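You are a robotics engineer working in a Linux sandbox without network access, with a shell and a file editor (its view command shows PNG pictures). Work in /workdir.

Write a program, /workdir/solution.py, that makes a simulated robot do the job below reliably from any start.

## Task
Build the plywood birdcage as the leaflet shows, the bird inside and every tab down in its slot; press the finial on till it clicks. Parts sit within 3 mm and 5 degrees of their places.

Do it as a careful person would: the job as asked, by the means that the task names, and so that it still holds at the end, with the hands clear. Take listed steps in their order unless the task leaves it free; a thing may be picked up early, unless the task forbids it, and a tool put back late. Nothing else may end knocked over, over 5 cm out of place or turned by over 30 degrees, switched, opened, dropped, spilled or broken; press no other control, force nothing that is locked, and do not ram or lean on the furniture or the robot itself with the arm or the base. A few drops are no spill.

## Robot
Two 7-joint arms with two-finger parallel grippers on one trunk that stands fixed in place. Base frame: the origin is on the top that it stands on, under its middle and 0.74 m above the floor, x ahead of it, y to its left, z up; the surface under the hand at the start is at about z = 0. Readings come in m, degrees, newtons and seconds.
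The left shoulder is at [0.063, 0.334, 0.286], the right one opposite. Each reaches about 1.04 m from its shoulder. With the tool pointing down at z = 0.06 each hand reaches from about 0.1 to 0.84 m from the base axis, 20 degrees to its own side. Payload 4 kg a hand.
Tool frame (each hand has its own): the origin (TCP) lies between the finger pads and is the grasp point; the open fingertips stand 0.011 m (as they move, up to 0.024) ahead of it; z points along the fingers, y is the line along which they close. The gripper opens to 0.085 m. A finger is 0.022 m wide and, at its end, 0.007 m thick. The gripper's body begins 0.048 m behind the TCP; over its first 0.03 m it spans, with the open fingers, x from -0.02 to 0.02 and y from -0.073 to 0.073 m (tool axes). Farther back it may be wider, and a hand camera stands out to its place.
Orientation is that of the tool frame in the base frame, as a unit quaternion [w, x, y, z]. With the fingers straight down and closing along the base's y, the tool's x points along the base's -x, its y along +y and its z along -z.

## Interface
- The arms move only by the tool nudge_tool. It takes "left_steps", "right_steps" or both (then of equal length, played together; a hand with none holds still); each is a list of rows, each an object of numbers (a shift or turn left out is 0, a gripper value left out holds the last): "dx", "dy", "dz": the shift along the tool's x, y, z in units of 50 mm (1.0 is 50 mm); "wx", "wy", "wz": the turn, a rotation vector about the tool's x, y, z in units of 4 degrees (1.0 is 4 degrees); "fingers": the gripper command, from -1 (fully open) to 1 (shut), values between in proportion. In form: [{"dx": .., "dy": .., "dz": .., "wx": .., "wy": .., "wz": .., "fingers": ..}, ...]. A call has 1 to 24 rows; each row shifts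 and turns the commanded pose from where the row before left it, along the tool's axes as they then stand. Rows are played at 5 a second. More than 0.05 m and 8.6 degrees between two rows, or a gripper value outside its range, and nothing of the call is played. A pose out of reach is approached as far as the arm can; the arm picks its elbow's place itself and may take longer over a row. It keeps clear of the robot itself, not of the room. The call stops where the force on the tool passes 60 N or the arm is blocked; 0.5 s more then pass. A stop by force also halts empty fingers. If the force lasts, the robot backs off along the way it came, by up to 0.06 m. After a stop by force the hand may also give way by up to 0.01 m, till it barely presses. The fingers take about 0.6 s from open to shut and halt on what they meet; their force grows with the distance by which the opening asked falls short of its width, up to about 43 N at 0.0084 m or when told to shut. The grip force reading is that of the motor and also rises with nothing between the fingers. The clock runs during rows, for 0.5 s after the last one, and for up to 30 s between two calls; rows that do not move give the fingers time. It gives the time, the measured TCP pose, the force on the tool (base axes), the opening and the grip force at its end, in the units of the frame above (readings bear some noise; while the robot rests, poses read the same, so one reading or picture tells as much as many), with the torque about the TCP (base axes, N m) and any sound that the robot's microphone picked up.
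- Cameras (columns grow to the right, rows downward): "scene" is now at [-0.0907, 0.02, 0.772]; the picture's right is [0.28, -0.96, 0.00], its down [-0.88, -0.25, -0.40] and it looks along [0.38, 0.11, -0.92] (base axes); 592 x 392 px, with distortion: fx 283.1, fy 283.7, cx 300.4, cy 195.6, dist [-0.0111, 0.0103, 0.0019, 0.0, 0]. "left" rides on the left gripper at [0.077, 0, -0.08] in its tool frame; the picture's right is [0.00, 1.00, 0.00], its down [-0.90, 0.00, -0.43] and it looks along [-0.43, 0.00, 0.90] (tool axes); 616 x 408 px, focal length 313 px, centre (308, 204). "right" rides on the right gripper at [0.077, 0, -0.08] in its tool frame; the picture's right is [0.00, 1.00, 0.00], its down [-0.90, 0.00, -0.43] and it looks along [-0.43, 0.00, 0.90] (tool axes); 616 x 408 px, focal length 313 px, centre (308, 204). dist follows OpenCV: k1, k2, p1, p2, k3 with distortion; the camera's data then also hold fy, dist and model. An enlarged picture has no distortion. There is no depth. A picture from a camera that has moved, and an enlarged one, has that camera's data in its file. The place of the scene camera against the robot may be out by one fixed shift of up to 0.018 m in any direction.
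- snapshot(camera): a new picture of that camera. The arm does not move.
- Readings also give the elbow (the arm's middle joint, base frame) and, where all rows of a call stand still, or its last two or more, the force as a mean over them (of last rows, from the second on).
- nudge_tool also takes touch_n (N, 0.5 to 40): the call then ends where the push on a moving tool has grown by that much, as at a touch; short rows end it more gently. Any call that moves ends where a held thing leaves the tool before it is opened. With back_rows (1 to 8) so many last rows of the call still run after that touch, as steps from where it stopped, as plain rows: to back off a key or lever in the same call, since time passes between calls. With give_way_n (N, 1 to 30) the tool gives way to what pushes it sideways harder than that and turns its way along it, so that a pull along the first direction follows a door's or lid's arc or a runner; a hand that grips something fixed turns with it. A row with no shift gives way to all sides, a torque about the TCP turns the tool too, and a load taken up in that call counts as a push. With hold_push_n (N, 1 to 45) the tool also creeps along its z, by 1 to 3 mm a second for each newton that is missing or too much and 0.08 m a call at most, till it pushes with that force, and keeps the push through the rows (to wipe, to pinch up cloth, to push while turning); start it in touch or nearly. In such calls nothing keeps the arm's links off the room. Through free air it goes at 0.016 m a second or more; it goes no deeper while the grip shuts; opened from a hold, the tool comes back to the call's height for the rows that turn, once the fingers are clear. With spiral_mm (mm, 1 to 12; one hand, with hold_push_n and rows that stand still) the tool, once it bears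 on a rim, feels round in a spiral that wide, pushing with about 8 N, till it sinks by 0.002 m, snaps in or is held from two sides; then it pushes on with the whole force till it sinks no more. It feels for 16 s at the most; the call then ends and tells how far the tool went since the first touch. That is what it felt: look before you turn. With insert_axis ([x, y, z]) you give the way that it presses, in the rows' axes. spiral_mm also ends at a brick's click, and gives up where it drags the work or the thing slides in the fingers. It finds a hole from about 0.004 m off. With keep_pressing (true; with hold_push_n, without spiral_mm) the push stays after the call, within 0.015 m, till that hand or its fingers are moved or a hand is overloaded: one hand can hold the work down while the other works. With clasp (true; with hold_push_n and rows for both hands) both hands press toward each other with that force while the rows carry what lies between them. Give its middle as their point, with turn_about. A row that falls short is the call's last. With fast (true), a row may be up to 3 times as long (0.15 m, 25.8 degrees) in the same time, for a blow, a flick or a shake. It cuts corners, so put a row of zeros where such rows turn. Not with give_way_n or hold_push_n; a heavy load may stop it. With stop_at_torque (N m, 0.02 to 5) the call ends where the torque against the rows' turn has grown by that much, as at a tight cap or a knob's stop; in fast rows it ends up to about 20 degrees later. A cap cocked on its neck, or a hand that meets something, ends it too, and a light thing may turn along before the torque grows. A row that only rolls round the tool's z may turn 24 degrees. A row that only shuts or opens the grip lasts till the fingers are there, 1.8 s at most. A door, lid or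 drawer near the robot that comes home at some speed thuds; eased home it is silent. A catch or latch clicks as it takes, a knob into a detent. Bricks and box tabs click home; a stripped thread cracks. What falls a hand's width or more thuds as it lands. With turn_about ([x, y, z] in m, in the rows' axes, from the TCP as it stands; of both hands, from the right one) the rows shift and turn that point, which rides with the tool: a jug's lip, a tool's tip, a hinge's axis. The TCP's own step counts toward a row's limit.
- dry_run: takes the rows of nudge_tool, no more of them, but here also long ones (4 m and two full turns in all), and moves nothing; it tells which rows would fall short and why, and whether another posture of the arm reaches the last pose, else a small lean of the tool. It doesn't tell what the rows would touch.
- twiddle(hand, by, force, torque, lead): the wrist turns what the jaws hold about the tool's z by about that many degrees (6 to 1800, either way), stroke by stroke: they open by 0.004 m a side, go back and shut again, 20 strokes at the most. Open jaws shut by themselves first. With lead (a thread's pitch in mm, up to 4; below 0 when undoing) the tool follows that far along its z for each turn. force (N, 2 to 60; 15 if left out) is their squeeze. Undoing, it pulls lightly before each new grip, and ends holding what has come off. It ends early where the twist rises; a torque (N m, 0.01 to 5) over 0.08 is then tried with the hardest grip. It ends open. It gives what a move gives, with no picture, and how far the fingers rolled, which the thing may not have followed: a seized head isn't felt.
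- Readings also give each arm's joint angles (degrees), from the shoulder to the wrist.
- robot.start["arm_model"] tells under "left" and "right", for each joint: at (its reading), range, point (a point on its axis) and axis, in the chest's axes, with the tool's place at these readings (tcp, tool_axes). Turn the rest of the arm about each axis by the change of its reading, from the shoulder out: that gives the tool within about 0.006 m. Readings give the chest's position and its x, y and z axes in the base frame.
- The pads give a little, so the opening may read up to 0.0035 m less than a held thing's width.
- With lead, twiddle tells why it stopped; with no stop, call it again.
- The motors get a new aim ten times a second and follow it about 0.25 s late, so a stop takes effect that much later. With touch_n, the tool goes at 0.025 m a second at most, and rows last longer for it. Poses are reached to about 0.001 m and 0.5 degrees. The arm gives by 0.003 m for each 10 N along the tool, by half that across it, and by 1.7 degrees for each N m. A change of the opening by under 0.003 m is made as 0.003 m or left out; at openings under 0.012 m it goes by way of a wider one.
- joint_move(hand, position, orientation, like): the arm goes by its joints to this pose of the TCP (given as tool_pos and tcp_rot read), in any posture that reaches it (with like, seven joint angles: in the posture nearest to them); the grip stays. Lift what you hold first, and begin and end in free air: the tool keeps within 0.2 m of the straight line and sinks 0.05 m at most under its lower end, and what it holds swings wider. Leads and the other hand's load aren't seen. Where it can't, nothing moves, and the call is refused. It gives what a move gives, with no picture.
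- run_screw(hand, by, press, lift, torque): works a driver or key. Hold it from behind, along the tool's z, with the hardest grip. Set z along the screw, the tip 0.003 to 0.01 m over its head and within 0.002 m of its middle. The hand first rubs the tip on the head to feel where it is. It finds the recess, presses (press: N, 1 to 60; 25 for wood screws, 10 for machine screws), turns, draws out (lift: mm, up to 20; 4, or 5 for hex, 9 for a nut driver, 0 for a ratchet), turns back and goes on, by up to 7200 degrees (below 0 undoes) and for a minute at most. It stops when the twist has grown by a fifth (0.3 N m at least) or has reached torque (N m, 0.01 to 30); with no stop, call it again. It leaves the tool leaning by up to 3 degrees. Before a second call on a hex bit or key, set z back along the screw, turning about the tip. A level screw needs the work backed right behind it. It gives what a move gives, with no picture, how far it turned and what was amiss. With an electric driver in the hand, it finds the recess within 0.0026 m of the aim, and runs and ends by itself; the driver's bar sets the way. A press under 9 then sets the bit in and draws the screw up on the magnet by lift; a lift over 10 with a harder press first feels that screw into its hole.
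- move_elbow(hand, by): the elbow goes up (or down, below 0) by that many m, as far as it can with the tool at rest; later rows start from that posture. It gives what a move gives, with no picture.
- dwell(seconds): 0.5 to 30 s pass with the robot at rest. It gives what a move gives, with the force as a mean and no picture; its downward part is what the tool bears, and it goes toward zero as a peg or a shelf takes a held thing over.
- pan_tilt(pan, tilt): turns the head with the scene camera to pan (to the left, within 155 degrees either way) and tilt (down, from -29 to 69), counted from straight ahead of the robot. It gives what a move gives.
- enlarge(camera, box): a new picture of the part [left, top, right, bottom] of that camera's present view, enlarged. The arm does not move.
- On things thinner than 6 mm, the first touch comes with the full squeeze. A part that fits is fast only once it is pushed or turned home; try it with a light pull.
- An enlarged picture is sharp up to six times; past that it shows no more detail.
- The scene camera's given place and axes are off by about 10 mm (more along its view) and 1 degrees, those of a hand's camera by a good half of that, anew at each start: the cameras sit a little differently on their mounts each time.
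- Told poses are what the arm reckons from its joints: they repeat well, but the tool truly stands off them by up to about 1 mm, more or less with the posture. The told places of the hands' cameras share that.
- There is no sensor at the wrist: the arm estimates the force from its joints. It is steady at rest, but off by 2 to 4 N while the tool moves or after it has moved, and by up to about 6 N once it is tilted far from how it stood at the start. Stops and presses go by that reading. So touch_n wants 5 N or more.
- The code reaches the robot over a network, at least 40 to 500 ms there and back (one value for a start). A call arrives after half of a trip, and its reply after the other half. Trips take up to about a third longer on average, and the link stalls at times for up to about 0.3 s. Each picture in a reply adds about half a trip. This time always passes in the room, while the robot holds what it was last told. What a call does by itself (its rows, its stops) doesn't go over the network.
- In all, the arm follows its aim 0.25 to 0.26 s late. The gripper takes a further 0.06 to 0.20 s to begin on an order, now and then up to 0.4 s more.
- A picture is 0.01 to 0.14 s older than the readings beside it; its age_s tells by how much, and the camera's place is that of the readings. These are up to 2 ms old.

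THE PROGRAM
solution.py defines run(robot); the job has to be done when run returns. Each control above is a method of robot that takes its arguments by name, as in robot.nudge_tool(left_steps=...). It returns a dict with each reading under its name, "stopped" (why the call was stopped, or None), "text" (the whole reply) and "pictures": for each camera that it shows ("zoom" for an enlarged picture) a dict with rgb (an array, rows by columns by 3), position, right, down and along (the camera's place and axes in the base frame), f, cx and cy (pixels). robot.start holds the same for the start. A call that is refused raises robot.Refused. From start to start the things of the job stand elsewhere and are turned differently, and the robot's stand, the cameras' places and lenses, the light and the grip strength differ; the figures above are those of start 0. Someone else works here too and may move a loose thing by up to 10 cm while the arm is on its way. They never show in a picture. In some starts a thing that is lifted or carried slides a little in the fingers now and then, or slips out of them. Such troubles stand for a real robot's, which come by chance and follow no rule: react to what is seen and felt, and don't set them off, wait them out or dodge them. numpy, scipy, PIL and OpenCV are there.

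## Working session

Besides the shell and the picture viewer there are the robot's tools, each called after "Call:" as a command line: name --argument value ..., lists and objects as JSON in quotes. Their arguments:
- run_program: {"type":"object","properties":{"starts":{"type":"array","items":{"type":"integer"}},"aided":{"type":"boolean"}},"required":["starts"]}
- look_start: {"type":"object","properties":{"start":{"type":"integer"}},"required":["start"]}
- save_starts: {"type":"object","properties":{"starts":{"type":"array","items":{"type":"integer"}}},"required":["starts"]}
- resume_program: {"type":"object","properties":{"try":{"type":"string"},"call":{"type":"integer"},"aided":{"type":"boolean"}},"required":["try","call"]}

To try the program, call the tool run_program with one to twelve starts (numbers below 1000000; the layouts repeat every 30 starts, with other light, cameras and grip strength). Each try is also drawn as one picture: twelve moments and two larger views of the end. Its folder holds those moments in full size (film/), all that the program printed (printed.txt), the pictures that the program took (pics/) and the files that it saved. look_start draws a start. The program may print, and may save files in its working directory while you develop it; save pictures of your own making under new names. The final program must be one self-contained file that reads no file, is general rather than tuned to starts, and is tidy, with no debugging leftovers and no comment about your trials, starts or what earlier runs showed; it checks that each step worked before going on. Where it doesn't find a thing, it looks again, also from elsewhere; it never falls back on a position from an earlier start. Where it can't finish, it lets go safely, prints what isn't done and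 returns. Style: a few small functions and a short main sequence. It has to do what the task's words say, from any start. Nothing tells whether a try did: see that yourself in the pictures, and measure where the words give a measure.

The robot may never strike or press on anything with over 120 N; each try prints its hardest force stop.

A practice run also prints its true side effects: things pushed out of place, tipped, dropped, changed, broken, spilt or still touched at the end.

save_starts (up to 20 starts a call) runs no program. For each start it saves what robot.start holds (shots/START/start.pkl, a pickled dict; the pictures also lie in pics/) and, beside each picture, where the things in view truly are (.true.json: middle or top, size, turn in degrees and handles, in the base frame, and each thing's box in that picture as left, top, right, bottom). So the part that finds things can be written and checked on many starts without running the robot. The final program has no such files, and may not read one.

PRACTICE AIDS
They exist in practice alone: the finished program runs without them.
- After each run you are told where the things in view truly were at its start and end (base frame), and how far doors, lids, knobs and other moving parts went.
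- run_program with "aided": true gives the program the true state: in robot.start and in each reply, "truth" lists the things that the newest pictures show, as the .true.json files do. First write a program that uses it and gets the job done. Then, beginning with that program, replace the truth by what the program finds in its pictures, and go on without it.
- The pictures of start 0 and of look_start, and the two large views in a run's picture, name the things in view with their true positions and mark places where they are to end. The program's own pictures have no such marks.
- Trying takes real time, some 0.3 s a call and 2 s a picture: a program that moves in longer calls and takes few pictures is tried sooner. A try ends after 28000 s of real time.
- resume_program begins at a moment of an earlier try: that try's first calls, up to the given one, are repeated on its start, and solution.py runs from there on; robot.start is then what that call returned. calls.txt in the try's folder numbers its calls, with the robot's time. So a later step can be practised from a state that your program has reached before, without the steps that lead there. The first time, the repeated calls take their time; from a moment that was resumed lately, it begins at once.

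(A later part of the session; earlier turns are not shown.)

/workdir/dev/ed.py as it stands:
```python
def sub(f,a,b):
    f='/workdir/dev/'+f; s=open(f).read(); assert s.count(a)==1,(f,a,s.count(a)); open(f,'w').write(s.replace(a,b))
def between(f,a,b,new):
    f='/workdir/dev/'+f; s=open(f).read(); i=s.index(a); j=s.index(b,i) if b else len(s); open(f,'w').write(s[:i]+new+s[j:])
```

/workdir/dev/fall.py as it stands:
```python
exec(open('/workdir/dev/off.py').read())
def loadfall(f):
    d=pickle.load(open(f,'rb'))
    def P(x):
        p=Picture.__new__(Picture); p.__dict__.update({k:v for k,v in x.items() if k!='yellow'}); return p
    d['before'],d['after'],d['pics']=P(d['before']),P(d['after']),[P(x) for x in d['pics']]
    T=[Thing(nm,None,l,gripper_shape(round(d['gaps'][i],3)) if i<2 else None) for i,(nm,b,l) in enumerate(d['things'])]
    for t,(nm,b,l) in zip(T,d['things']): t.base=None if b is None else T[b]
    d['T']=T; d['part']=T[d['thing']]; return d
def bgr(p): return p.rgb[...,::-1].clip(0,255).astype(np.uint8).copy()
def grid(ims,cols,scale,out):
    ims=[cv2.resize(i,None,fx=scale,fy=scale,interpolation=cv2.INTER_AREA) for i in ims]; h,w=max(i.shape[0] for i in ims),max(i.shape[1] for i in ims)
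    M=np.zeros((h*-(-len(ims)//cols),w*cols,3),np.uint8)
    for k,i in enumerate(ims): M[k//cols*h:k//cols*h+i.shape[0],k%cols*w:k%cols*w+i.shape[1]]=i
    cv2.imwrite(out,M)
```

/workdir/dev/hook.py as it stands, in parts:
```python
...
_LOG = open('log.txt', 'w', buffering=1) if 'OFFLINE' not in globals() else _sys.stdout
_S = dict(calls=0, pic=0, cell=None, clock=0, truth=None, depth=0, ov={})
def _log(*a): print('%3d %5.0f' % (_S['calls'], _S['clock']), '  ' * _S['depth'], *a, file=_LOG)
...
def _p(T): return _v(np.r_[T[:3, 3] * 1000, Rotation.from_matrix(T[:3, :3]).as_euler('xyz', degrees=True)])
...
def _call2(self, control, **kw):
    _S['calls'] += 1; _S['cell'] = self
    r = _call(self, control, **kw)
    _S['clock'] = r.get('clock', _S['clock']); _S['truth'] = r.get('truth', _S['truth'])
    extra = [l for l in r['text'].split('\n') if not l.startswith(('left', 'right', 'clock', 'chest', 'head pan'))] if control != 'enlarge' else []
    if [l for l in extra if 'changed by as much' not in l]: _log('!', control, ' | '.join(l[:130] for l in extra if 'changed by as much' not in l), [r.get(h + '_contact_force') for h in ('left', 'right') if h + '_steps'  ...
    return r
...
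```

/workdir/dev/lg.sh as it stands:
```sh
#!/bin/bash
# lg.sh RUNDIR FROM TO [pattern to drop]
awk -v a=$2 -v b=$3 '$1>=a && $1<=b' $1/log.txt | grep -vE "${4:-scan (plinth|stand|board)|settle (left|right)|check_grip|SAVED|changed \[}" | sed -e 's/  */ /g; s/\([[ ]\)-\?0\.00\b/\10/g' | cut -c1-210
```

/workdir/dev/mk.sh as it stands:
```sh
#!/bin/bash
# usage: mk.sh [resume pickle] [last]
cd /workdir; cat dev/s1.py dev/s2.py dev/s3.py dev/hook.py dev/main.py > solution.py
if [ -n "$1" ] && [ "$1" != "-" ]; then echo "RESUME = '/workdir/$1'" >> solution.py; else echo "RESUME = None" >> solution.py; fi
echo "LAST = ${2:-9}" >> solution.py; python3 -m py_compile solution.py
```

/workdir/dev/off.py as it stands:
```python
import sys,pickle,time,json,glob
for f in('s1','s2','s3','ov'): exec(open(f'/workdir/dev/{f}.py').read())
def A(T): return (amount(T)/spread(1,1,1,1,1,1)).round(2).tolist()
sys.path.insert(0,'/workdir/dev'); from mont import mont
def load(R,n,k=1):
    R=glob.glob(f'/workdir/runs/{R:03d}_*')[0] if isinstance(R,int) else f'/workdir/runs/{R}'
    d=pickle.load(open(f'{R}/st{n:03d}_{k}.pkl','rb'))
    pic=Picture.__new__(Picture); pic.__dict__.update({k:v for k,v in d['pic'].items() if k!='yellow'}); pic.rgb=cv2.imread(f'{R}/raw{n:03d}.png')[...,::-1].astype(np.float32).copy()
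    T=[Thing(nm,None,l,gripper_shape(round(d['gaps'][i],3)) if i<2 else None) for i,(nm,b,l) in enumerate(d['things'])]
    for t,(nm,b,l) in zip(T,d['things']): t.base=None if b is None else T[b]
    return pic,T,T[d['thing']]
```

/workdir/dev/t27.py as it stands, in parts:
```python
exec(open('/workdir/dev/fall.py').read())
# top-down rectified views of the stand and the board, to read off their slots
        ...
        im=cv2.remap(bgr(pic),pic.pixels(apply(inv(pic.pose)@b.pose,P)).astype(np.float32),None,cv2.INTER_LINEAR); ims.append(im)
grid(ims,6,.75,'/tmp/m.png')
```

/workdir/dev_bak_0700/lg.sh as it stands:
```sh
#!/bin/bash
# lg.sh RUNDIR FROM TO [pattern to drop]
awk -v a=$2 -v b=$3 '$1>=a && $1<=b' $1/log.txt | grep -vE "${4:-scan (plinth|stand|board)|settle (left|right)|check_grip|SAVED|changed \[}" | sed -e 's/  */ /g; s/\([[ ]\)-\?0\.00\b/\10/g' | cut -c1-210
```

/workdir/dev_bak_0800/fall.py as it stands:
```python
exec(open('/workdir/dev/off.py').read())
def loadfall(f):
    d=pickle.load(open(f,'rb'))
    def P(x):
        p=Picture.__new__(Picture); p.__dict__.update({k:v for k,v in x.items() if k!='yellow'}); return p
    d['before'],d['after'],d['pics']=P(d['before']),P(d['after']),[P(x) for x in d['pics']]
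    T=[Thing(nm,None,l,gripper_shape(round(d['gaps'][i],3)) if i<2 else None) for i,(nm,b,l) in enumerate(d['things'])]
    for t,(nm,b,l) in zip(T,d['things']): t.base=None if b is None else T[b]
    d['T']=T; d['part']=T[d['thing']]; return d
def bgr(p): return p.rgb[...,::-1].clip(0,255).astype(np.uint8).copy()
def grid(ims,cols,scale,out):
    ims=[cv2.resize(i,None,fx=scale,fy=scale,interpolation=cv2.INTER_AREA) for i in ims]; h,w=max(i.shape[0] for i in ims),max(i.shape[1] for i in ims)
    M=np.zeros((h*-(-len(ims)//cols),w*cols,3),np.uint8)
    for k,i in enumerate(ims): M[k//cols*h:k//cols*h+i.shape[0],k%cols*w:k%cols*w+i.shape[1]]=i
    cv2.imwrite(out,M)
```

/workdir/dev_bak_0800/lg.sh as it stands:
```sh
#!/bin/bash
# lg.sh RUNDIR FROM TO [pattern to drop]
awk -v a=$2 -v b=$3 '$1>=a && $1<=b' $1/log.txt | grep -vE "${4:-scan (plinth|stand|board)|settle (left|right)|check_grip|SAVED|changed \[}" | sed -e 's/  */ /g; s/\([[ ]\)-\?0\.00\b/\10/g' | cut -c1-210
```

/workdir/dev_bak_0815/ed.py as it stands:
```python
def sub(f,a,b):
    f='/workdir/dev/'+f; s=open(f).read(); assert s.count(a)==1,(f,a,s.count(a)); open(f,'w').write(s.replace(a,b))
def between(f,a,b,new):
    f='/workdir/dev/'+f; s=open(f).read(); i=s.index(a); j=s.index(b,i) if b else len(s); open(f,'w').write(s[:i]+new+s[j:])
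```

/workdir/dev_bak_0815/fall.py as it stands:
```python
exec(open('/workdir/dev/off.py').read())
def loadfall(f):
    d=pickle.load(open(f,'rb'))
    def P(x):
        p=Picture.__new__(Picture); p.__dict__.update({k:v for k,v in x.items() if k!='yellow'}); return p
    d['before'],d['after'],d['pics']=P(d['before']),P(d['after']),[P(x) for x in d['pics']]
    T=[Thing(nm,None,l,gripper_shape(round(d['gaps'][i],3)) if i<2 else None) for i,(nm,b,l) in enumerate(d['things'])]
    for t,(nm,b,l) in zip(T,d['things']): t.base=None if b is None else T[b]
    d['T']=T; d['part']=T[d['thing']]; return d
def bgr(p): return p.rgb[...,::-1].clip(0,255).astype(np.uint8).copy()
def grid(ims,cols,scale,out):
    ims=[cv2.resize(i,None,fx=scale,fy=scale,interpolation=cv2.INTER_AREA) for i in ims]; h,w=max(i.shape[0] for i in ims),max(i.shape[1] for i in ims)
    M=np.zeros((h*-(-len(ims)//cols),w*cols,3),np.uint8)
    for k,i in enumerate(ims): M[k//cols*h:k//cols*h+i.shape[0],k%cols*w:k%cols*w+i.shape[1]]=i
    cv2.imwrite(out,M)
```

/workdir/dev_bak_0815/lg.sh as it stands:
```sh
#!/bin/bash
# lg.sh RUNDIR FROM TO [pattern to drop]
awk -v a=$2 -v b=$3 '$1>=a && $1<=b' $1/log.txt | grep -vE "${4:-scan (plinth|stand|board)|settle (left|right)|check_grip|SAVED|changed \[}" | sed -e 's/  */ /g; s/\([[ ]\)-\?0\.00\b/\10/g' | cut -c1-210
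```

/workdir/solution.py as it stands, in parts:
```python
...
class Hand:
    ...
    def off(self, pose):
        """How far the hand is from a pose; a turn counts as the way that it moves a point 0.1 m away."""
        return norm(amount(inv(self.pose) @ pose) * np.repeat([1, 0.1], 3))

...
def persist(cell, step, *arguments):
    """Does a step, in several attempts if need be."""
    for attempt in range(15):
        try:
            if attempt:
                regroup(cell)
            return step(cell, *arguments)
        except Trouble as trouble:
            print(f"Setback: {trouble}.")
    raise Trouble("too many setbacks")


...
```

```bash
cd /workdir; grep -n SAVED runs/036_start3/log.txt | tail -1; dev/lg.sh runs/036_start3 $(grep SAVED runs/036_start3/log.txt | tail -1 | awk '{print $1}') 460 | grep -v "best \(board\|stand\)" | head -70
```

```text
267:293   654  SAVED job 8 at call 293
293 654 best plinth [0.82] moved 0.9 [268.60 14.01 0.73 -0.03 0 -115.47]
293 654 scan spiked arch 0.92 [0 0 0 0 0 0]
293 654 fit spiked arch 0.96 [-0.34 0.01 0.12 0.01 0.22 0.04] -> [268.35 14.14 114.85 0.01 0.25 -25.42]
293 654 sits_right TrueTRUE spiked arch-est [-0.66 0.02 -0.73] yaw -25.0 tilt 0 calls 2
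298 674 search finial
300 678 best finial [0.89 0.88 0.67 0.66] moved 5.6 [462.36 -46.66 11.08 -180.00 78.01 84.98]
300 678 plan job NONE calls 0
300 678 plan raise NONE calls 0
300 678 plan lay0 finial right k4 seat [450.00 -69.24 11.09 180.00 78.00 90.00] on None calls 0
300 678 pick finial
304 696 best finial [0.95 0.89] moved 2.0 [462.01 -44.72 11.10 -180.00 77.92 84.50]
308 701 grasp finial
312 708 = gap 0.0171 inhand [-0.32 0 -1.67 0 -0.12 0] J [18, 62, -51, 79, 53, 82, 6] TRUE finial-est [0.23 -0.54 0.21] yaw -47.0 tilt 102 calls 4
312 708 set_down finial finial
313 710 carry at [450.50 -77.20 62.50 179.96 19.79 90.24] calls 1
317 718 let_go TRUE finial-est [0 -1.16 -0.20] yaw -39.0 tilt 102 calls 2
317 718 search finial
319 722 best finial [0.89 0.89 0.66 0.65] moved 2.5 [449.72 -71.68 11.07 180.00 78.02 88.44]
319 722 plan job NONE calls 0
319 722 plan raise finial right k5 seat [370.00 -80.00 8.00 0 0 90.00] on None calls 0
319 722 pick finial
324 741 best finial [0.90 0.89] moved 0.4 [450.06 -71.42 10.99 -179.99 78.17 89.88]
325 743 grasp finial
330 751 = gap 0.0171 inhand [-1.25 0 -1.30 0 0.30 0] J [-17, 49, -38, 116, -24, 17, -77] TRUE finial-est [0.31 0.25 0.16] yaw -34.0 tilt 102 calls 5
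330 751 set_down finial finial
332 761 carry at [369.70 -99.50 90.60 179.09 -66.75 91.08] calls 2
336 769 let_go TRUE finial-est [5.00 -23.00 -13.90] yaw 171.0 tilt 103 calls 2
336 769 search finial
341 786 best finial [0.89 0.89 0.68 0.67] moved 11.3 [374.00 -90.07 11.07 -180.00 78.02 94.95]
341 786 plan job NONE calls 0
341 786 plan raise finial right k5 seat [330.00 -80.00 8.00 0 0 90.00] on None calls 0
341 786 pick finial
345 803 best finial [0.92 0.89] moved 0.4 [373.78 -89.80 11.02 -179.99 78.11 94.25]
346 805 grasp finial
350 812 = gap 0.0179 inhand [-1.05 0 -1.70 0 0.21 0] J [12, 38, 6, 129, -77, 40, -21] TRUE finial-est [-0.11 -0.24 1.15] yaw 171.0 tilt 101 calls 4
350 812 set_down finial finial
352 822 carry at [329.90 -97.80 89.70 179.77 -66.75 90.05] calls 2
356 831 let_go TRUE finial-est [-2.00 -27.00 -13.90] yaw -102.0 tilt 102 calls 2
356 831 search finial
361 847 best finial [0.89 0.73 0.62 0.61] moved 20.1 [319.93 -97.13 11.08 180.00 78.03 128.07]
361 847 plan job NONE calls 0
361 847 plan raise finial right k5 seat [330.00 -80.00 8.00 0 0 90.00] on None calls 0
361 847 pick finial
365 864 best finial [0.91 0.83] moved 3.1 [319.16 -95.00 8.96 0.38 89.95 -49.97]
366 866 grasp finial
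370 873 = gap 0.0171 inhand [-2.04 0 -2.16 0 0.13 0] J [24, 35, 4, 121, -41, 39, -34] TRUE finial-est [0.61 -1.47 -0.47] yaw -101.0 tilt 102 calls 4
370 873 set_down finial finial
372 883 carry at [330.20 -97.80 89.60 179.71 -66.41 89.99] calls 2
376 891 let_go TRUE finial-est [6.00 -30.00 -12.90] yaw 134.0 tilt 90 calls 2
376 891 search finial
381 907 best finial [0.89 0.72 0.68 0.60] moved 26.8 [345.90 -101.32 11.08 180.00 77.99 45.11]
381 907 plan job NONE calls 0
381 907 plan raise NONE calls 0
381 907 plan lay0 NONE calls 0
381 907 plan lay1 finial left k9 seat [375.38 -70.68 11.09 -180.00 78.00 60.00] on None calls 0
381 907 pick finial
387 933 best finial [0.96 0.94] moved 3.2 [347.77 -99.79 9.00 0.41 89.97 -135.23]
388 935 grasp finial
391 941 TROUBLE the finial was missed
391 941 TROUBLE the finial was missed
391 941 regroup
398 957 best plinth [0.78 0.78] moved 0.6 [268.96 13.59 -0.25 0 -0.02 -114.62]
398 957 search finial
401 967 best finial [] moved 0.0 [347.77 -99.79 9.00 0.41 89.97 -135.23]
401 967 spot_finial finial
407 982 spot_finial finial
409 982 best finial [0.97 0.97 0.68 0.61] moved 17.6 [344.07 -67.66 11.09 179.99 77.96 -72.83]
413 996 best finial [0.89 0.88 0.62 0.60] moved 1.1 [345.04 -68.11 11.07 180.00 78.02 -74.28]
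413 996 plan job NONE calls 0
413 996 plan raise NONE calls 0
```

```bash
cd /workdir; cat > dev/ovm.py <<'EOF'
import sys,cv2,glob
exec(open('/workdir/dev/fall.py').read().split('\n',1)[1])
import numpy as np
R=sys.argv[1]; ims=[]
for n in sys.argv[2:]:
    im=cv2.imread(f'/workdir/runs/{R}/ov{int(n):03d}.jpg')
    if im is None: print('no',n); continue
    cv2.putText(im,n,(8,25),0,.8,(255,0,0),2); ims.append(im)
grid(ims,3 if len(ims)>4 else 2,0.85 if len(ims)>4 else 1,'/tmp/m.png')
EOF
python3 dev/ovm.py 036_start0 302 305 310 324 327 351; cp /tmp/m.png /tmp/m0.png; dev/lg.sh runs/036_start3 413 480 | grep -v "best \(board\|stand\)" | head -50
```

```text
413 996 best finial [0.89 0.88 0.62 0.60] moved 1.1 [345.04 -68.11 11.07 180.00 78.02 -74.28]
413 996 plan job NONE calls 0
413 996 plan raise NONE calls 0
413 996 plan lay0 finial left k4 seat [364.62 -89.32 11.09 -180.00 78.00 -120.00] on None calls 0
413 996 pick finial
420 1024 best finial [0.96 0.90] moved 1.7 [346.65 -67.53 11.12 180.00 78.03 -72.30]
421 1026 grasp finial
425 1033 = gap 0.0176 inhand [-1.45 0 -1.93 0 -0.24 0] J [35, 63, -49, 74, 43, 83, -14] TRUE finial-est [-0.97 -0.67 1.05] yaw 35.0 tilt 102 calls 4
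425 1033 set_down finial finial
427 1038 carry at [367.60 -84.00 143.50 -179.95 19.92 -120.04] calls 2
431 1049 let_go TRUE finial-est [-0.42 -1.46 -0.20] yaw -16.0 tilt 103 calls 2
431 1049 search finial
435 1064 best finial [0.90 0.89 0.64 0.63] moved 2.7 [364.96 -92.01 11.08 -180.00 77.96 -116.97]
435 1064 plan job NONE calls 0
435 1064 plan raise finial left k1 seat [370.00 -80.00 8.00 0 0 30.00] on None calls 0
435 1064 pick finial
441 1091 best finial [0.97 0.84] moved 4.0 [367.76 -89.21 11.13 -180.00 77.97 -117.34]
442 1093 grasp finial
447 1101 = gap 0.0179 inhand [-1.54 0 -2.03 0 0.03 0] J [3, 58, -37, 102, -28, 31, -64] TRUE finial-est [-2.72 -2.33 -0.22] yaw -16.0 tilt 102 calls 5
447 1101 set_down finial finial
451 1111 carry at [355.00 -88.60 282.10 -179.36 -57.20 29.34] calls 4
456 1128 let_go TRUE finial-est [0 0 -7.90] yaw -102.0 tilt 0 calls 3
456 1128 search finial
462 1147 best finial [0.87 0.81 0.65 0.65] moved 8.1 [369.63 -78.89 -0.01 -0.01 0.18 -2.76]
462 1147 plan job finial left k0 seat [268.99 13.66 161.75 0.02 -0.01 -174.62] on spiked arch calls 0
462 1147 pick finial
468 1172 best finial [0.97] moved 1.6 [371.21 -79.08 0.04 0 0.24 179.00]
469 1174 grasp finial
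472 1179 = gap 0.0176 inhand [-0.29 0 -0.41 0 -0.10 0] J [34, 49, -31, 91, 31, 50, -77] TRUE finial-est [-1.16 -0.83 0.76] yaw -104.0 tilt 1 calls 3
472 1179 insert finial
474 1184 carry at [269.30 12.60 235.90 180.00 0 5.50] calls 2
475 1184 best plinth [0.18 0.03] moved 0.0 [268.96 13.59 0 0 0 -114.62]
475 1184 TROUBLE the plinth is not where it was
475 1184 regroup
480 1196 best plinth [0.48 0.10] moved 110.7 [225.40 115.39 -0.09 0 -0.01 -108.77]
480 1196 insert finial
```

View /tmp/m0.png

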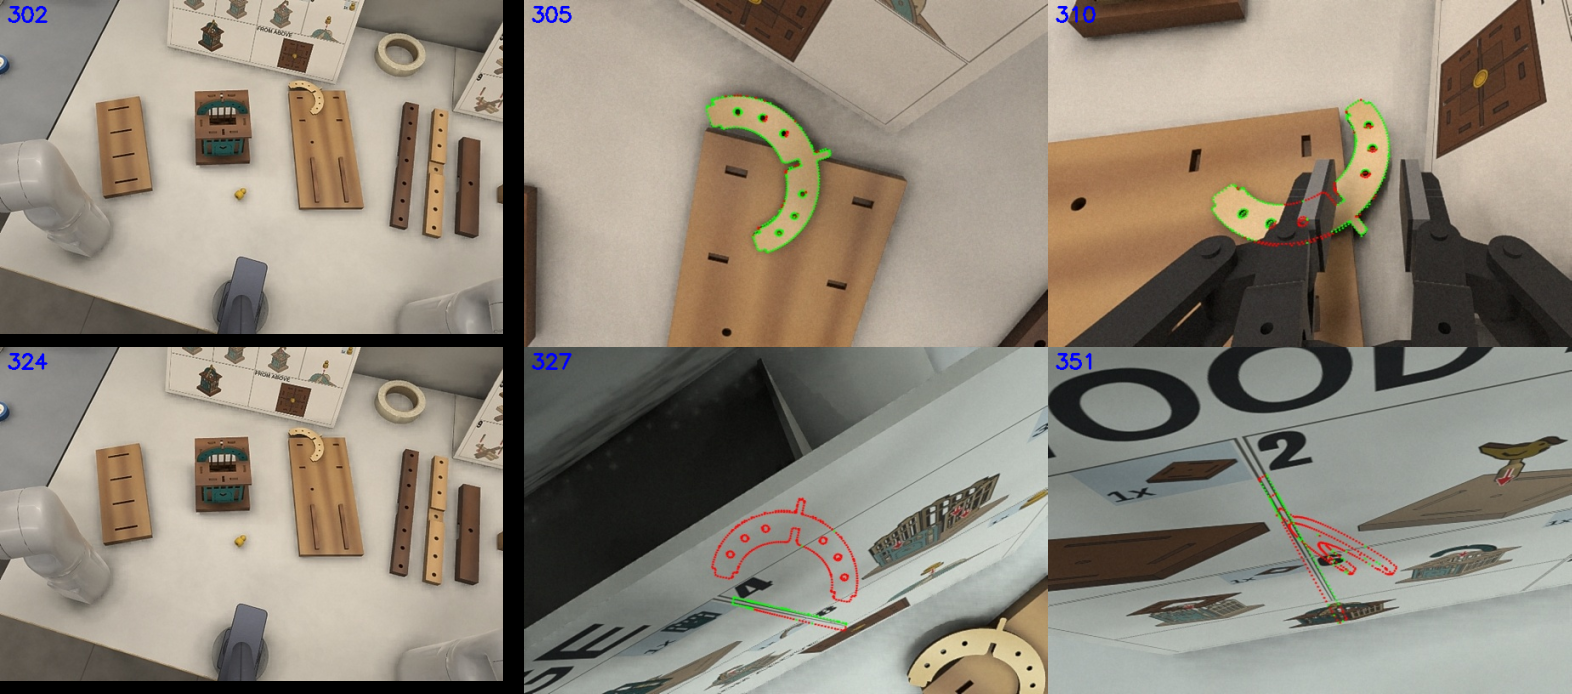

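```bash
cd /workdir; python3 dev/ovm.py 036_start3 398 419 420 435 441 462 468 475 480; ls runs/036_start3/film | head -20; sed -n '425,480p' runs/036_start3/calls.txt | cut -c1-150
```

```text
no 419
00_0s.png
01_46s.png
02_101s.png
03_155s.png
04_245s.png
05_343s.png
06_534s.png
07_741s.png
08_918s.png
09_1081s.png
10_1344s.png
11_1526s.png
425 1033.0 s nudge_tool
426 1035.4 s joint_move
427 1038.3 s nudge_tool
428 1042.8 s nudge_tool
429 1046.3 s nudge_tool
430 1047.5 s nudge_tool
431 1048.9 s nudge_tool
432 1054.6 s nudge_tool
433 1058.9 s nudge_tool
434 1063.8 s nudge_tool
435 1064.1 s enlarge
436 1071.3 s nudge_tool
437 1074.4 s joint_move
438 1075.4 s nudge_tool
439 1081.0 s nudge_tool
440 1091.3 s nudge_tool
441 1091.6 s enlarge
442 1093.1 s nudge_tool
443 1095.6 s nudge_tool
444 1096.8 s nudge_tool
445 1098.0 s nudge_tool
446 1099.6 s nudge_tool
447 1100.7 s nudge_tool
448 1103.0 s joint_move
449 1106.7 s nudge_tool
450 1108.5 s nudge_tool
451 1110.9 s nudge_tool
452 1121.1 s nudge_tool
453 1124.3 s nudge_tool
454 1126.0 s nudge_tool
455 1127.4 s nudge_tool
456 1128.4 s nudge_tool
457 1130.8 s nudge_tool
458 1132.2 s nudge_tool
459 1136.3 s nudge_tool
460 1143.0 s joint_move
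461 1147.3 s nudge_tool
462 1147.6 s enlarge
463 1153.2 s nudge_tool
464 1155.6 s joint_move
465 1156.6 s nudge_tool
466 1162.6 s nudge_tool
467 1171.9 s nudge_tool
468 1172.3 s enlarge
469 1173.6 s nudge_tool
470 1176.0 s nudge_tool
471 1177.4 s nudge_tool
472 1179.0 s nudge_tool
473 1181.3 s joint_move
474 1184.5 s nudge_tool
475 1184.8 s enlarge
476 1187.6 s nudge_tool
477 1188.8 s nudge_tool
478 1194.2 s nudge_tool
479 1196.4 s joint_move
480 1196.8 s enlarge[ WARN:0@0.016] global loadsave.cpp:275 findDecoder imread_('/workdir/runs/036_start3/ov419.jpg'): can't open/read file: check file path/integrity
```

View /tmp/m.png

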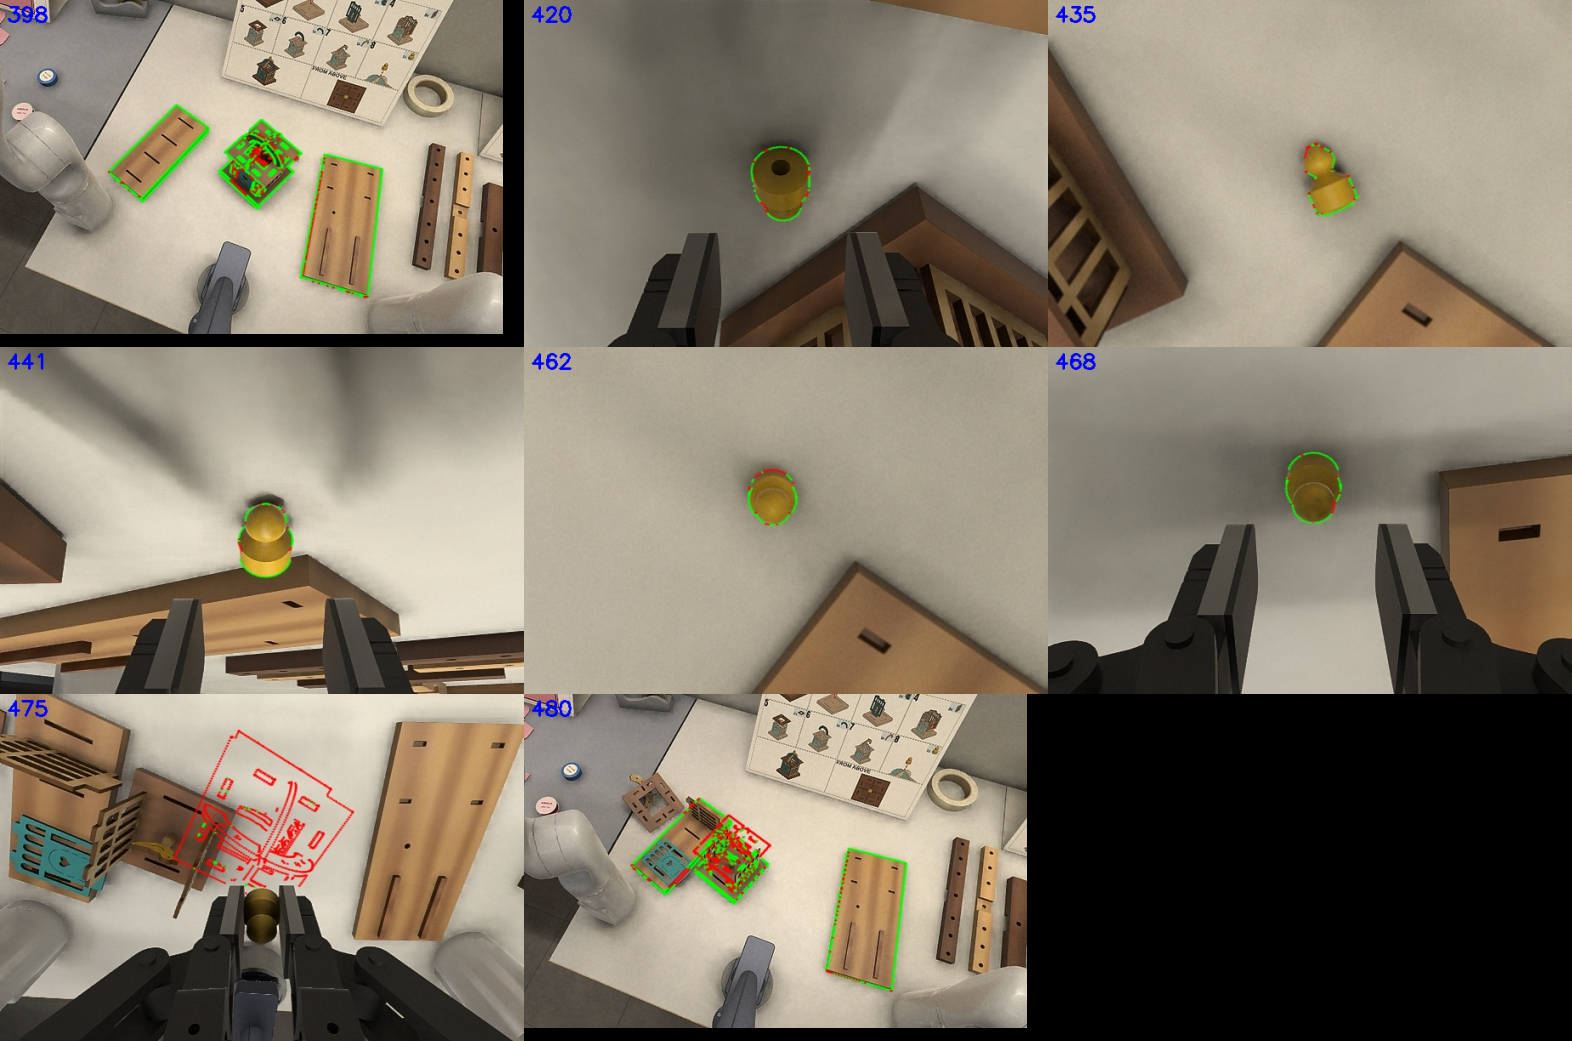

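```bash
cd /workdir; python3 - <<'EOF'
exec(open('/workdir/dev/ed.py').read())
sub('hook.py',"""    extra = [l for l in r['text']""","""    if control != 'enlarge':
        side = kw.get('hand') or ('left' if 'left_steps' in kw else 'right'); h = self.hands[side == 'right']
        print(_S['calls'], '%.1f' % _S['clock'], control[:5], side[0], len(kw.get(side + '_steps', [])), _p(h.pose), np.degrees(h.angles).round().astype(int).tolist(), 'elb', r.get(side + '_elbow'), 'F', r.get(side + '_contact_force'), 'gap', h.gap, str(r.get('stopped') or '')[:60], file=_TR)
    extra = [l for l in r['text']""")
sub('hook.py',"_S = dict(","_TR = open('trace.txt', 'w', buffering=1) if 'OFFLINE' not in globals() else _sys.stdout\n_S = dict(")
sub('hook.py',"'chest', 'head pan'))]","'chest', 'head pan', 'hardest', 'stops so'))]")
EOF
dev/mk.sh runs/036_start3/job8.pkl 9; sed -i 's/for attempt in range(15)/for attempt in range(2)/' solution.py
python3 - <<'EOF'
exec(open('/workdir/dev/off.py').read())
ims=[]
for s in (0,24,3):
    L=json.load(open(f'/workdir/shots/{s}/pics/000_scene.true.json'))['things']; print([t for t in L if 'leaflet' in t['name']][0])
EOF
```

```text
{'name': 'birdcage leaflet', 'centre': [0.647, 0.117, 0.133], 'size': [0.42, 0.193, 0.265], 'yaw': -90.0, 'tilt': 0, 'foot_top_z': [0.0, 0.265], 'box': [267, 1, 400, 132]}
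{'name': 'birdcage leaflet', 'centre': [0.596, 0.143, 0.133], 'size': [0.42, 0.193, 0.265], 'yaw': -91.0, 'tilt': 0, 'foot_top_z': [0.0, 0.265], 'box': [104, 103, 259, 212]}
{'name': 'birdcage leaflet', 'centre': [0.595, -0.029, 0.133], 'size': [0.42, 0.193, 0.265], 'yaw': -90.0, 'tilt': 0, 'foot_top_z': [0.0, 0.265], 'box': [313, 39, 463, 167]}
```

Call:
resume_program --try "runs/036_start3" --call 293 --aided true

```text
start 3: the program ran to its end; ended at 870 s after 84 calls; force stops 0; side effects: none; picture: runs/037_start3/film.png
truly, at the start (base frame, m): cage plinth middle [0.268, 0.013, 0.009], turned 155.0 degrees; cage door middle [0.159, 0.269, 0.06], turned -109.0 degrees; cage side middle [0.215, 0.25, 0.06], turned -109.0 degrees; cage side middle [0.272, 0.231, 0.06], turned -109.0 degrees; cage side middle [0.329, 0.211, 0.06], turned -109.0 degrees; yellow bird middle [0.237, -0.172, 0.04], turned -86.0 degrees; roof frame middle [0.149, -0.204, 0.025], turned -86.0 degrees; slotted arch middle [0.294, -0.194, 0.035], turned -86.0 degrees; spiked arch middle [0.354, -0.19, 0.04], turned -86.0 degrees; yellow finial middle [0.461, -0.059, 0.008], turned -44.0 degrees; birdcage leaflet middle [0.595, -0.029, 0.133], turned -90.0 degrees; parts board middle [0.231, -0.198, 0.011], turned -86.0 degrees; dark arm middle [0.338, -0.368, 0.008], turned 0.0 degrees; slotted stand middle [0.244, 0.24, 0.009], turned -109.0 degrees; masking tape middle [0.623, -0.328, 0.013], turned -90.0 degrees; pale arm middle [0.338, -0.433, 0.008], turned 0.0 degrees
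truly, at the end (base frame, m): cage plinth middle [0.268, 0.013, 0.009], turned 155.0 degrees; cage door middle [0.23, 0.031, 0.06], turned -115.0 degrees; cage side middle [0.25, -0.025, 0.06], turned -25.0 degrees; cage side middle [0.286, 0.051, 0.06], turned -25.0 degrees; cage side middle [0.306, -0.005, 0.06], turned -115.0 degrees; yellow bird middle [0.268, 0.014, 0.044], turned -115.0 degrees; roof frame middle [0.268, 0.013, 0.111], turned -115.0 degrees; slotted arch middle [0.268, 0.013, 0.135], turned -115.0 degrees; spiked arch middle [0.268, 0.013, 0.14], turned -25.0 degrees; yellow finial middle [0.268, 0.013, 0.176], turned -113.0 degrees; ribbon reel middle [0.218, 0.6, 0.008], turned -75.0 degrees; button tin middle [0.333, 0.6, 0.008], turned -110.0 degrees; cross foot middle [0.318, -0.498, 0.01], turned 0.0 degrees; winder foot middle [0.318, -0.673, 0.01], turned -90.0 degrees; pale arm middle [0.338, -0.433, 0.008], turned 0.0 degrees; dark arm middle [0.338, -0.368, 0.008], turned 0.0 degrees
truly, parts that move: pink mailer right outer wall turns from 90 (shut) to 0 (open) degrees: -0 at the start, -0 to -0 on the way, -0 at the end; pink mailer right front ear turns from 90 (shut) to 0 (open) degrees: -0 at the start, -0 to -0 on the way, -0 at the end
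ALL DONE True
```

```bash
cd /workdir; ls runs/036_start3 | grep -vE '^(ov|raw|st|job)[0-9]'; ls runs/036_start3/pics | tail -30 | tr '\n' ' '; cat runs/037_start3/trace.txt | cut -c1-190
```

```text
calls.txt
film
film.png
log.txt
pics
printed.txt
solution.py
586_zoom.json 586_zoom.png 592_zoom.json 592_zoom.png 596_zoom.json 596_zoom.png 602_zoom.json 602_zoom.png 605_zoom.json 605_zoom.png 611_zoom.json 611_zoom.png 614_zoom.json 614_zoom.png 620_zoom.json 620_zoom.png 624_zoom.json 624_zoom.png 630_zoom.json 630_zoom.png 633_zoom.json 633_zoom.png 639_zoom.json 639_zoom.png 642_zoom.json 642_zoom.png 648_zoom.json 648_zoom.png 651_zoom.json 651_zoom.png 294 660.7 nudge l 24 [344.20 239.90 303.40 179.84 0.03 -71.77] [-53, 29, -101, 106, 28, 81, 18] elb [0.1671, 0.4962, 0.6581] F [-0.6, 0.7, -0.7] gap 0.0179 
295 665.7 nudge l 21 [259.90 566.50 343.40 179.79 0.10 49.90] [-123, 21, -96, 98, 20, 84, -25] elb [-0.0281, 0.4419, 0.682] F [0.7, -0.9, 0.0] gap 0.0179 
296 671.0 joint l 0 [259.70 565.70 342.50 179.94 0.15 49.90] [-68, 1, -19, 99, 0, 80, 0] elb [0.0561, 0.3351, 0.7072] F [-0.5, 1.1, -1.4] gap 0.0179 
297 673.0 joint r 0 [259.90 -566.30 342.50 -179.95 -0.10 -49.69] [-74, 1, -24, 100, 0, 80, 0] elb [0.0551, -0.3331, 0.7069] F [-0.2, 0.1, 0.7] gap 0.0179 
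299 675.3 joint l 0 [259.70 565.70 342.40 179.99 0.26 49.90] [-68, 1, -19, 99, 0, 80, 0] elb [0.0561, 0.3351, 0.7072] F [-0.5, 1.0, -1.5] gap 0.0179 
300 679.8 nudge r 17 [477.10 -47.10 259.30 179.89 0.03 29.55] [6, 38, -54, 76, 30, 80, -28] elb [0.3171, -0.313, 0.6189] F [-1.3, 1.7, 0.1] gap 0.0179 
302 686.8 joint l 0 [259.70 565.60 342.40 179.99 0.26 49.90] [-68, 1, -19, 99, 0, 80, 0] elb [0.0561, 0.3351, 0.7072] F [-0.5, 1.2, -1.2] gap 0.0179 
303 688.3 nudge r 1 [477.30 -47.40 259.30 180.00 0.00 29.43] [5, 38, -54, 76, 30, 80, -28] elb [0.3169, -0.314, 0.619] F [-1.9, 2.2, 0.5] gap 0.0319 
304 690.9 nudge r 9 [462.80 -39.00 263.60 -179.53 20.24 85.23] [21, 49, -56, 60, 45, 107, 19] elb [0.3581, -0.2249, 0.5639] F [1.3, -1.1, 0.7] gap 0.0319 
305 699.5 nudge r 5 [463.50 -37.00 70.20 179.48 19.87 84.23] [20, 62, -51, 76, 52, 85, 7] elb [0.4091, -0.2119, 0.49] F [1.3, 0.7, 2.1] gap 0.0319 
307 701.3 nudge r 1 [462.90 -38.70 66.30 -179.70 19.66 84.62] [19, 62, -51, 76, 52, 84, 7] elb [0.4109, -0.2148, 0.4868] F [-0.3, 0.8, 1.9] gap 0.0319 
308 703.8 nudge r 6 [461.10 -52.10 28.30 -180.00 20.14 83.99] [18, 65, -50, 80, 55, 80, 5] elb [0.421, -0.218, 0.4699] F [-0.9, 0.6, 1.6] gap 0.0319 
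309 705.2 nudge r 3 [461.50 -52.10 25.70 -180.00 20.14 83.99] [18, 65, -50, 80, 55, 80, 5] elb [0.422, -0.217, 0.4679] F [-0.7, -0.8, 6.5] gap 0.0319 
310 706.8 nudge r 1 [462.00 -51.30 26.70 179.85 19.81 83.97] [18, 65, -50, 80, 55, 80, 5] elb [0.422, -0.218, 0.469] F [0.6, 1.7, 5.9] gap 0.0176 
311 708.4 nudge r 4 [461.90 -52.40 54.90 179.76 19.89 83.95] [18, 62, -51, 79, 53, 82, 6] elb [0.4139, -0.2221, 0.4868] F [-0.7, 0.7, 0.2] gap 0.0176 
312 709.5 nudge r 1 [462.40 -51.10 56.00 179.93 19.90 83.98] [18, 62, -51, 79, 53, 82, 6] elb [0.413, -0.221, 0.4869] F [-0.9, 1.0, 0.1] gap 0.0176 
313 711.4 joint l 0 [259.70 565.70 342.40 179.99 0.26 49.90] [-68, 1, -18, 99, 0, 80, 0] elb [0.0561, 0.3351, 0.7072] F [-0.6, 1.1, -1.2] gap 0.0179 
314 713.0 nudge r 4 [449.40 -75.40 83.40 179.85 19.71 90.06] [15, 57, -53, 86, 53, 81, 10] elb [0.3999, -0.246, 0.519] F [0.4, 1.2, 1.9] gap 0.0176 
315 715.1 nudge r 2 [449.80 -74.80 51.10 -179.37 20.12 90.28] [16, 61, -52, 86, 55, 80, 8] elb [0.4129, -0.2391, 0.497] F [0.5, 1.8, 2.7] gap 0.0176 
316 718.3 nudge r 12 [450.00 -74.80 26.60 179.99 19.87 89.92] [16, 62, -50, 87, 57, 77, 7] elb [0.418, -0.234, 0.485] F [-0.7, -0.3, 8.4] gap 0.0176 
317 720.0 nudge r 1 [449.80 -74.70 26.60 -179.90 19.95 90.10] [16, 62, -50, 87, 57, 77, 7] elb [0.418, -0.234, 0.485] F [-0.4, 0.7, 2.3] gap 0.0319 
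318 721.4 nudge r 3 [449.50 -59.10 66.30 -179.90 19.79 90.10] [18, 59, -51, 84, 53, 81, 9] elb [0.4047, -0.229, 0.5041] F [-1.0, 1.6, 0.6] gap 0.0319 
319 722.4 nudge r 1 [449.70 -59.40 68.60 -179.90 19.95 90.10] [18, 59, -51, 84, 53, 81, 9] elb [0.4051, -0.229, 0.5061] F [-1.4, 0.5, 1.0] gap 0.0319 
320 724.2 joint l 0 [259.70 565.70 342.40 179.99 0.26 49.90] [-68, 1, -18, 99, 0, 80, 0] elb [0.0561, 0.3351, 0.7072] F [-0.4, 1.0, -1.3] gap 0.0179 
321 728.4 nudge r 16 [466.90 -72.90 260.50 179.66 -0.38 29.80] [2, 34, -52, 81, 28, 77, -26] elb [0.2939, -0.328, 0.6359] F [-0.8, 1.7, 2.6] gap 0.0319 
323 732.6 joint l 0 [259.70 565.70 342.40 179.99 0.26 49.90] [-68, 1, -18, 99, 0, 80, 0] elb [0.0561, 0.3351, 0.7072] F [-0.6, 0.8, -1.3] gap 0.0179 
324 733.6 nudge r 1 [466.80 -72.80 260.60 179.66 -0.38 29.91] [2, 34, -52, 81, 28, 77, -25] elb [0.2939, -0.328, 0.6359] F [-0.7, 1.7, 2.7] gap 0.0319 
325 739.5 nudge r 24 [450.10 -111.50 268.50 -177.80 33.48 -83.24] [-23, 23, -40, 102, -22, 55, -86] elb [0.2059, -0.3981, 0.6751] F [1.5, -0.1, 1.5] gap 0.0319 
326 740.6 nudge r 1 [449.30 -112.50 268.90 179.77 34.90 -89.65] [-24, 22, -40, 103, -25, 54, -89] elb [0.1999, -0.3981, 0.6771] F [0.3, 0.3, -0.2] gap 0.0319 
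327 749.6 nudge r 5 [449.50 -112.80 65.20 179.76 34.90 -89.14] [-20, 47, -37, 115, -24, 22, -74] elb [0.3459, -0.4392, 0.574] F [0.8, -1.4, 1.5] gap 0.0319 
329 751.4 nudge r 1 [450.50 -109.70 60.80 179.94 34.90 -88.58] [-19, 48, -37, 115, -24, 21, -74] elb [0.3509, -0.436, 0.5709] F [-0.4, -0.5, 0.2] gap 0.0319 
330 753.8 nudge r 6 [449.20 -86.80 28.20 179.81 34.90 -88.45] [-15, 53, -37, 115, -24, 15, -73] elb [0.38, -0.425, 0.5421] F [0.6, -1.1, 2.0] gap 0.0319 
331 755.3 nudge r 3 [449.10 -86.70 25.40 179.94 34.90 -88.58] [-16, 54, -37, 115, -24, 15, -73] elb [0.3821, -0.426, 0.539] F [0.5, -1.9, 5.9] gap 0.0319 
332 757.1 nudge r 1 [448.50 -86.70 26.10 179.93 34.80 -88.32] [-15, 53, -36, 115, -24, 15, -73] elb [0.3821, -0.424, 0.54] F [-1.1, -1.5, 7.0] gap 0.0176 
333 758.7 nudge r 4 [448.90 -87.10 54.30 -179.98 34.72 -88.30] [-15, 49, -36, 115, -25, 19, -74] elb [0.3612, -0.419, 0.5661] F [-0.6, -0.7, -1.3] gap 0.0176 
334 760.6 joint l 0 [259.70 565.70 342.30 179.99 0.26 49.90] [-68, 1, -18, 99, 0, 80, 0] elb [0.0561, 0.3351, 0.7072] F [-0.5, 1.0, -1.3] gap 0.0179 
335 766.3 nudge r 24 [403.60 -93.30 100.00 128.44 -14.82 177.06] [-17, 47, -22, 119, -59, 44, -136] elb [0.3508, -0.4239, 0.5749] F [1.1, -0.1, 0.0] gap 0.0176 
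336 770.7 nudge r 17 [370.10 -98.40 110.00 179.71 -67.00 90.00] [-4, 52, 9, 132, -83, 73, -175] elb [0.3919, -0.3557, 0.543] F [-1.1, -1.2, 0.8] gap 0.0176 
337 774.0 nudge r 4 [370.10 -97.90 46.80 -179.66 -66.97 89.48] [-4, 63, 7, 128, -86, 72, -167] elb [0.4349, -0.3619, 0.475] F [1.7, -1.6, 0.9] gap 0.0176 
338 777.0 nudge r 12 [369.50 -97.80 28.70 -179.72 -66.23 89.72] [-4, 66, 7, 128, -88, 72, -166] elb [0.4419, -0.3609, 0.4589] F [0.3, -0.8, 2.7] gap 0.0176 stopped in row 11 (right hand): th
339 778.2 nudge r 1 [369.90 -98.50 29.50 179.66 -66.57 90.22] [-4, 66, 7, 128, -88, 72, -165] elb [0.4431, -0.3632, 0.4569] F [0.9, 1.0, 4.1] gap 0.0316 
340 779.7 nudge r 3 [370.70 -140.00 46.20 179.54 -66.75 90.40] [-9, 63, 11, 127, -80, 74, -168] elb [0.43, -0.3929, 0.4751] F [0.4, -0.7, -0.3] gap 0.0316 
341 781.5 joint l 0 [259.70 565.70 342.40 179.99 0.26 49.90] [-68, 1, -18, 99, 0, 80, 0] elb [0.0561, 0.3351, 0.7072] F [-0.3, 0.8, -1.2] gap 0.0179 
342 783.9 nudge r 24 [369.30 -139.90 183.00 179.08 -67.11 91.10] [25, 57, 64, 132, -73, 118, -175] elb [0.388, -0.1869, 0.508] F [-0.1, -2.5, -1.8] gap 0.0316 
343 789.6 nudge r 24 [381.20 -123.50 161.40 109.49 8.90 -144.31] [9, 54, 21, 100, -56, 100, -93] elb [0.398, -0.2842, 0.5323] F [0.2, -1.7, -0.1] gap 0.0316 
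344 794.8 nudge r 22 [391.70 -107.00 141.20 -162.69 56.53 -13.09] [8, 54, 0, 83, -34, 93, -16] elb [0.3981, -0.2879, 0.533] F [1.3, -2.5, 1.5] gap 0.0316 
345 798.6 nudge r 11 [384.70 -67.10 259.50 -179.92 0.22 40.13] [34, 18, -6, 94, 2, 68, -1] elb [0.1698, -0.263, 0.6862] F [-1.3, 0.0, 1.1] gap 0.0316 
347 804.7 nudge r 16 [259.50 -565.80 343.30 179.99 -0.26 -50.16] [-13, -2, 36, 101, 1, 80, -1] elb [0.051, -0.335, 0.7071] F [0.7, -1.1, -0.7] gap 0.0316 
348 807.5 joint r 0 [259.80 -566.40 342.00 179.99 -0.26 -50.16] [-13, -1, 36, 101, 1, 80, -1] elb [0.0531, -0.3351, 0.707] F [-1.2, -1.1, 0.9] gap 0.0316 
349 808.8 nudge l 1 [259.70 565.70 342.40 179.99 0.26 49.90] [-68, 1, -18, 99, 0, 80, 0] elb [0.0561, 0.3351, 0.7072] F [-0.5, 0.6, -1.2] gap 0.0319 
350 814.8 nudge l 22 [370.30 -80.80 258.70 179.99 0.11 -8.26] [26, 40, -52, 74, 30, 81, -68] elb [0.3009, 0.222, 0.614] F [0.2, 0.2, -0.2] gap 0.0319 
351 823.9 nudge l 5 [370.20 -82.30 69.90 -179.89 0.12 -8.26] [28, 52, -45, 89, 42, 57, -77] elb [0.3539, 0.1821, 0.548] F [-1.4, -0.9, 0.4] gap 0.0319 
353 825.7 nudge l 1 [370.60 -80.70 64.90 -179.63 -0.32 -7.68] [28, 52, -44, 90, 42, 56, -78] elb [0.3531, 0.1799, 0.5469] F [-0.8, -1.3, 0.7] gap 0.0319 
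354 828.1 nudge l 5 [370.40 -81.20 24.90 179.66 -0.14 -7.22] [29, 55, -41, 91, 44, 51, -80] elb [0.363, 0.1671, 0.529] F [-1.4, 0.4, 1.0] gap 0.0319 
355 829.5 nudge l 1 [370.50 -80.90 24.60 179.66 -0.14 -7.22] [29, 55, -41, 91, 44, 51, -80] elb [0.363, 0.1671, 0.529] F [-1.3, 0.6, 0.9] gap 0.0176 
356 831.2 nudge l 4 [370.70 -81.20 54.90 179.66 -0.14 -7.22] [28, 53, -44, 90, 43, 54, -79] elb [0.3571, 0.179, 0.543] F [-0.2, -0.5, 0.0] gap 0.0176 
357 833.8 joint r 0 [259.80 -566.40 342.00 179.99 -0.26 -50.16] [-13, -1, 36, 101, 1, 80, -1] elb [0.0531, -0.3351, 0.707] F [-1.2, -0.9, 1.0] gap 0.0316 
358 837.2 nudge l 12 [268.10 13.60 239.90 -179.88 0.22 4.47] [15, 23, -56, 102, 20, 66, -82] elb [0.2151, 0.2958, 0.6747] F [-0.2, -0.9, -0.1] gap 0.0176 
360 840.8 nudge l 1 [269.00 13.60 222.40 179.66 0.01 4.93] [16, 24, -55, 105, 22, 63, -84] elb [0.2209, 0.2921, 0.673] F [-1.1, -0.1, 1.0] gap 0.0176 
362 842.8 nudge l 1 [268.70 13.50 203.20 -179.77 0.11 4.36] [17, 26, -54, 106, 24, 60, -86] elb [0.2342, 0.2852, 0.666] F [-1.0, 0.4, 0.7] gap 0.0176 
363 843.8 nudge l 1 [269.30 13.90 198.40 -179.77 0.10 4.93] [18, 26, -54, 107, 24, 60, -86] elb [0.2359, 0.2832, 0.665] F [-2.1, 0.3, 0.3] gap 0.0176 
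364 844.8 nudge l 1 [269.80 12.70 198.60 -179.77 0.10 4.93] [18, 26, -54, 106, 24, 60, -86] elb [0.2369, 0.2821, 0.6651] F [-2.4, 0.7, 0.1] gap 0.0176 
365 845.9 nudge l 1 [268.60 13.20 198.60 -179.77 0.10 4.93] [18, 26, -54, 107, 24, 60, -86] elb [0.2349, 0.283, 0.665] F [-1.6, 0.6, 0.1] gap 0.0176 
366 848.1 nudge l 8 [268.40 12.80 187.40 -179.77 0.10 4.93] [19, 27, -53, 108, 25, 58, -87] elb [0.2398, 0.278, 0.6631] F [-3.2, -0.8, 1.6] gap 0.0176 stopped in row 7 (left hand): the force
367 849.4 nudge l 1 [268.80 13.30 187.40 -179.77 0.10 4.93] [18, 27, -53, 108, 25, 58, -87] elb [0.2398, 0.278, 0.6631] F [-2.7, -0.9, 0.7] gap 0.0325 
368 850.9 nudge l 3 [268.60 13.60 232.40 -179.88 0.11 4.93] [16, 23, -55, 103, 21, 65, -83] elb [0.217, 0.2931, 0.6751] F [-0.8, 0.2, -0.9] gap 0.0325 
369 852.2 nudge l 1 [269.60 13.00 228.80 -179.76 0.22 4.36] [16, 24, -55, 103, 21, 64, -83] elb [0.22, 0.2921, 0.6731] F [-0.7, 1.0, 0.9] gap 0.0325 
370 853.6 nudge l 1 [269.70 13.10 229.00 -179.76 0.22 4.36] [16, 24, -55, 103, 21, 64, -83] elb [0.22, 0.2921, 0.6731] F [-0.6, 1.1, 0.9] gap 0.0 
371 856.7 nudge l 9 [270.00 12.10 213.90 179.42 -0.20 4.93] [17, 24, -54, 106, 22, 61, -84] elb [0.222, 0.288, 0.672] F [0.2, 0.9, 1.9] gap 0.0 stopped in row 9 (left hand): the force on the
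372 857.7 nudge l 1 [269.00 14.40 228.70 -179.66 -0.01 4.36] [17, 23, -54, 104, 21, 64, -82] elb [0.2171, 0.291, 0.6741] F [0.1, 1.3, -1.1] gap 0.0 
373 859.1 nudge l 1 [269.10 14.30 228.60 -179.66 -0.01 4.36] [17, 23, -54, 104, 21, 64, -82] elb [0.2171, 0.291, 0.6741] F [0.1, 1.4, -1.2] gap 0.0319 
374 860.6 nudge l 3 [275.00 -56.60 256.90 -179.89 -0.00 4.81] [28, 30, -52, 89, 24, 74, -88] elb [0.244, 0.2429, 0.6539] F [-0.3, 0.2, 0.1] gap 0.0319 
376 867.1 nudge l 23 [259.70 567.00 341.60 179.69 0.15 50.05] [-54, 0, -4, 100, 0, 80, 0] elb [0.0571, 0.334, 0.707] F [0.1, 0.0, 0.1] gap 0.0319 
377 869.8 joint r 0 [259.80 -566.40 342.00 179.99 -0.26 -50.16] [-13, -1, 36, 101, 1, 80, -1] elb [0.0531, -0.3351, 0.7071] F [-1.7, -0.7, 1.1] gap 0.0316 
```

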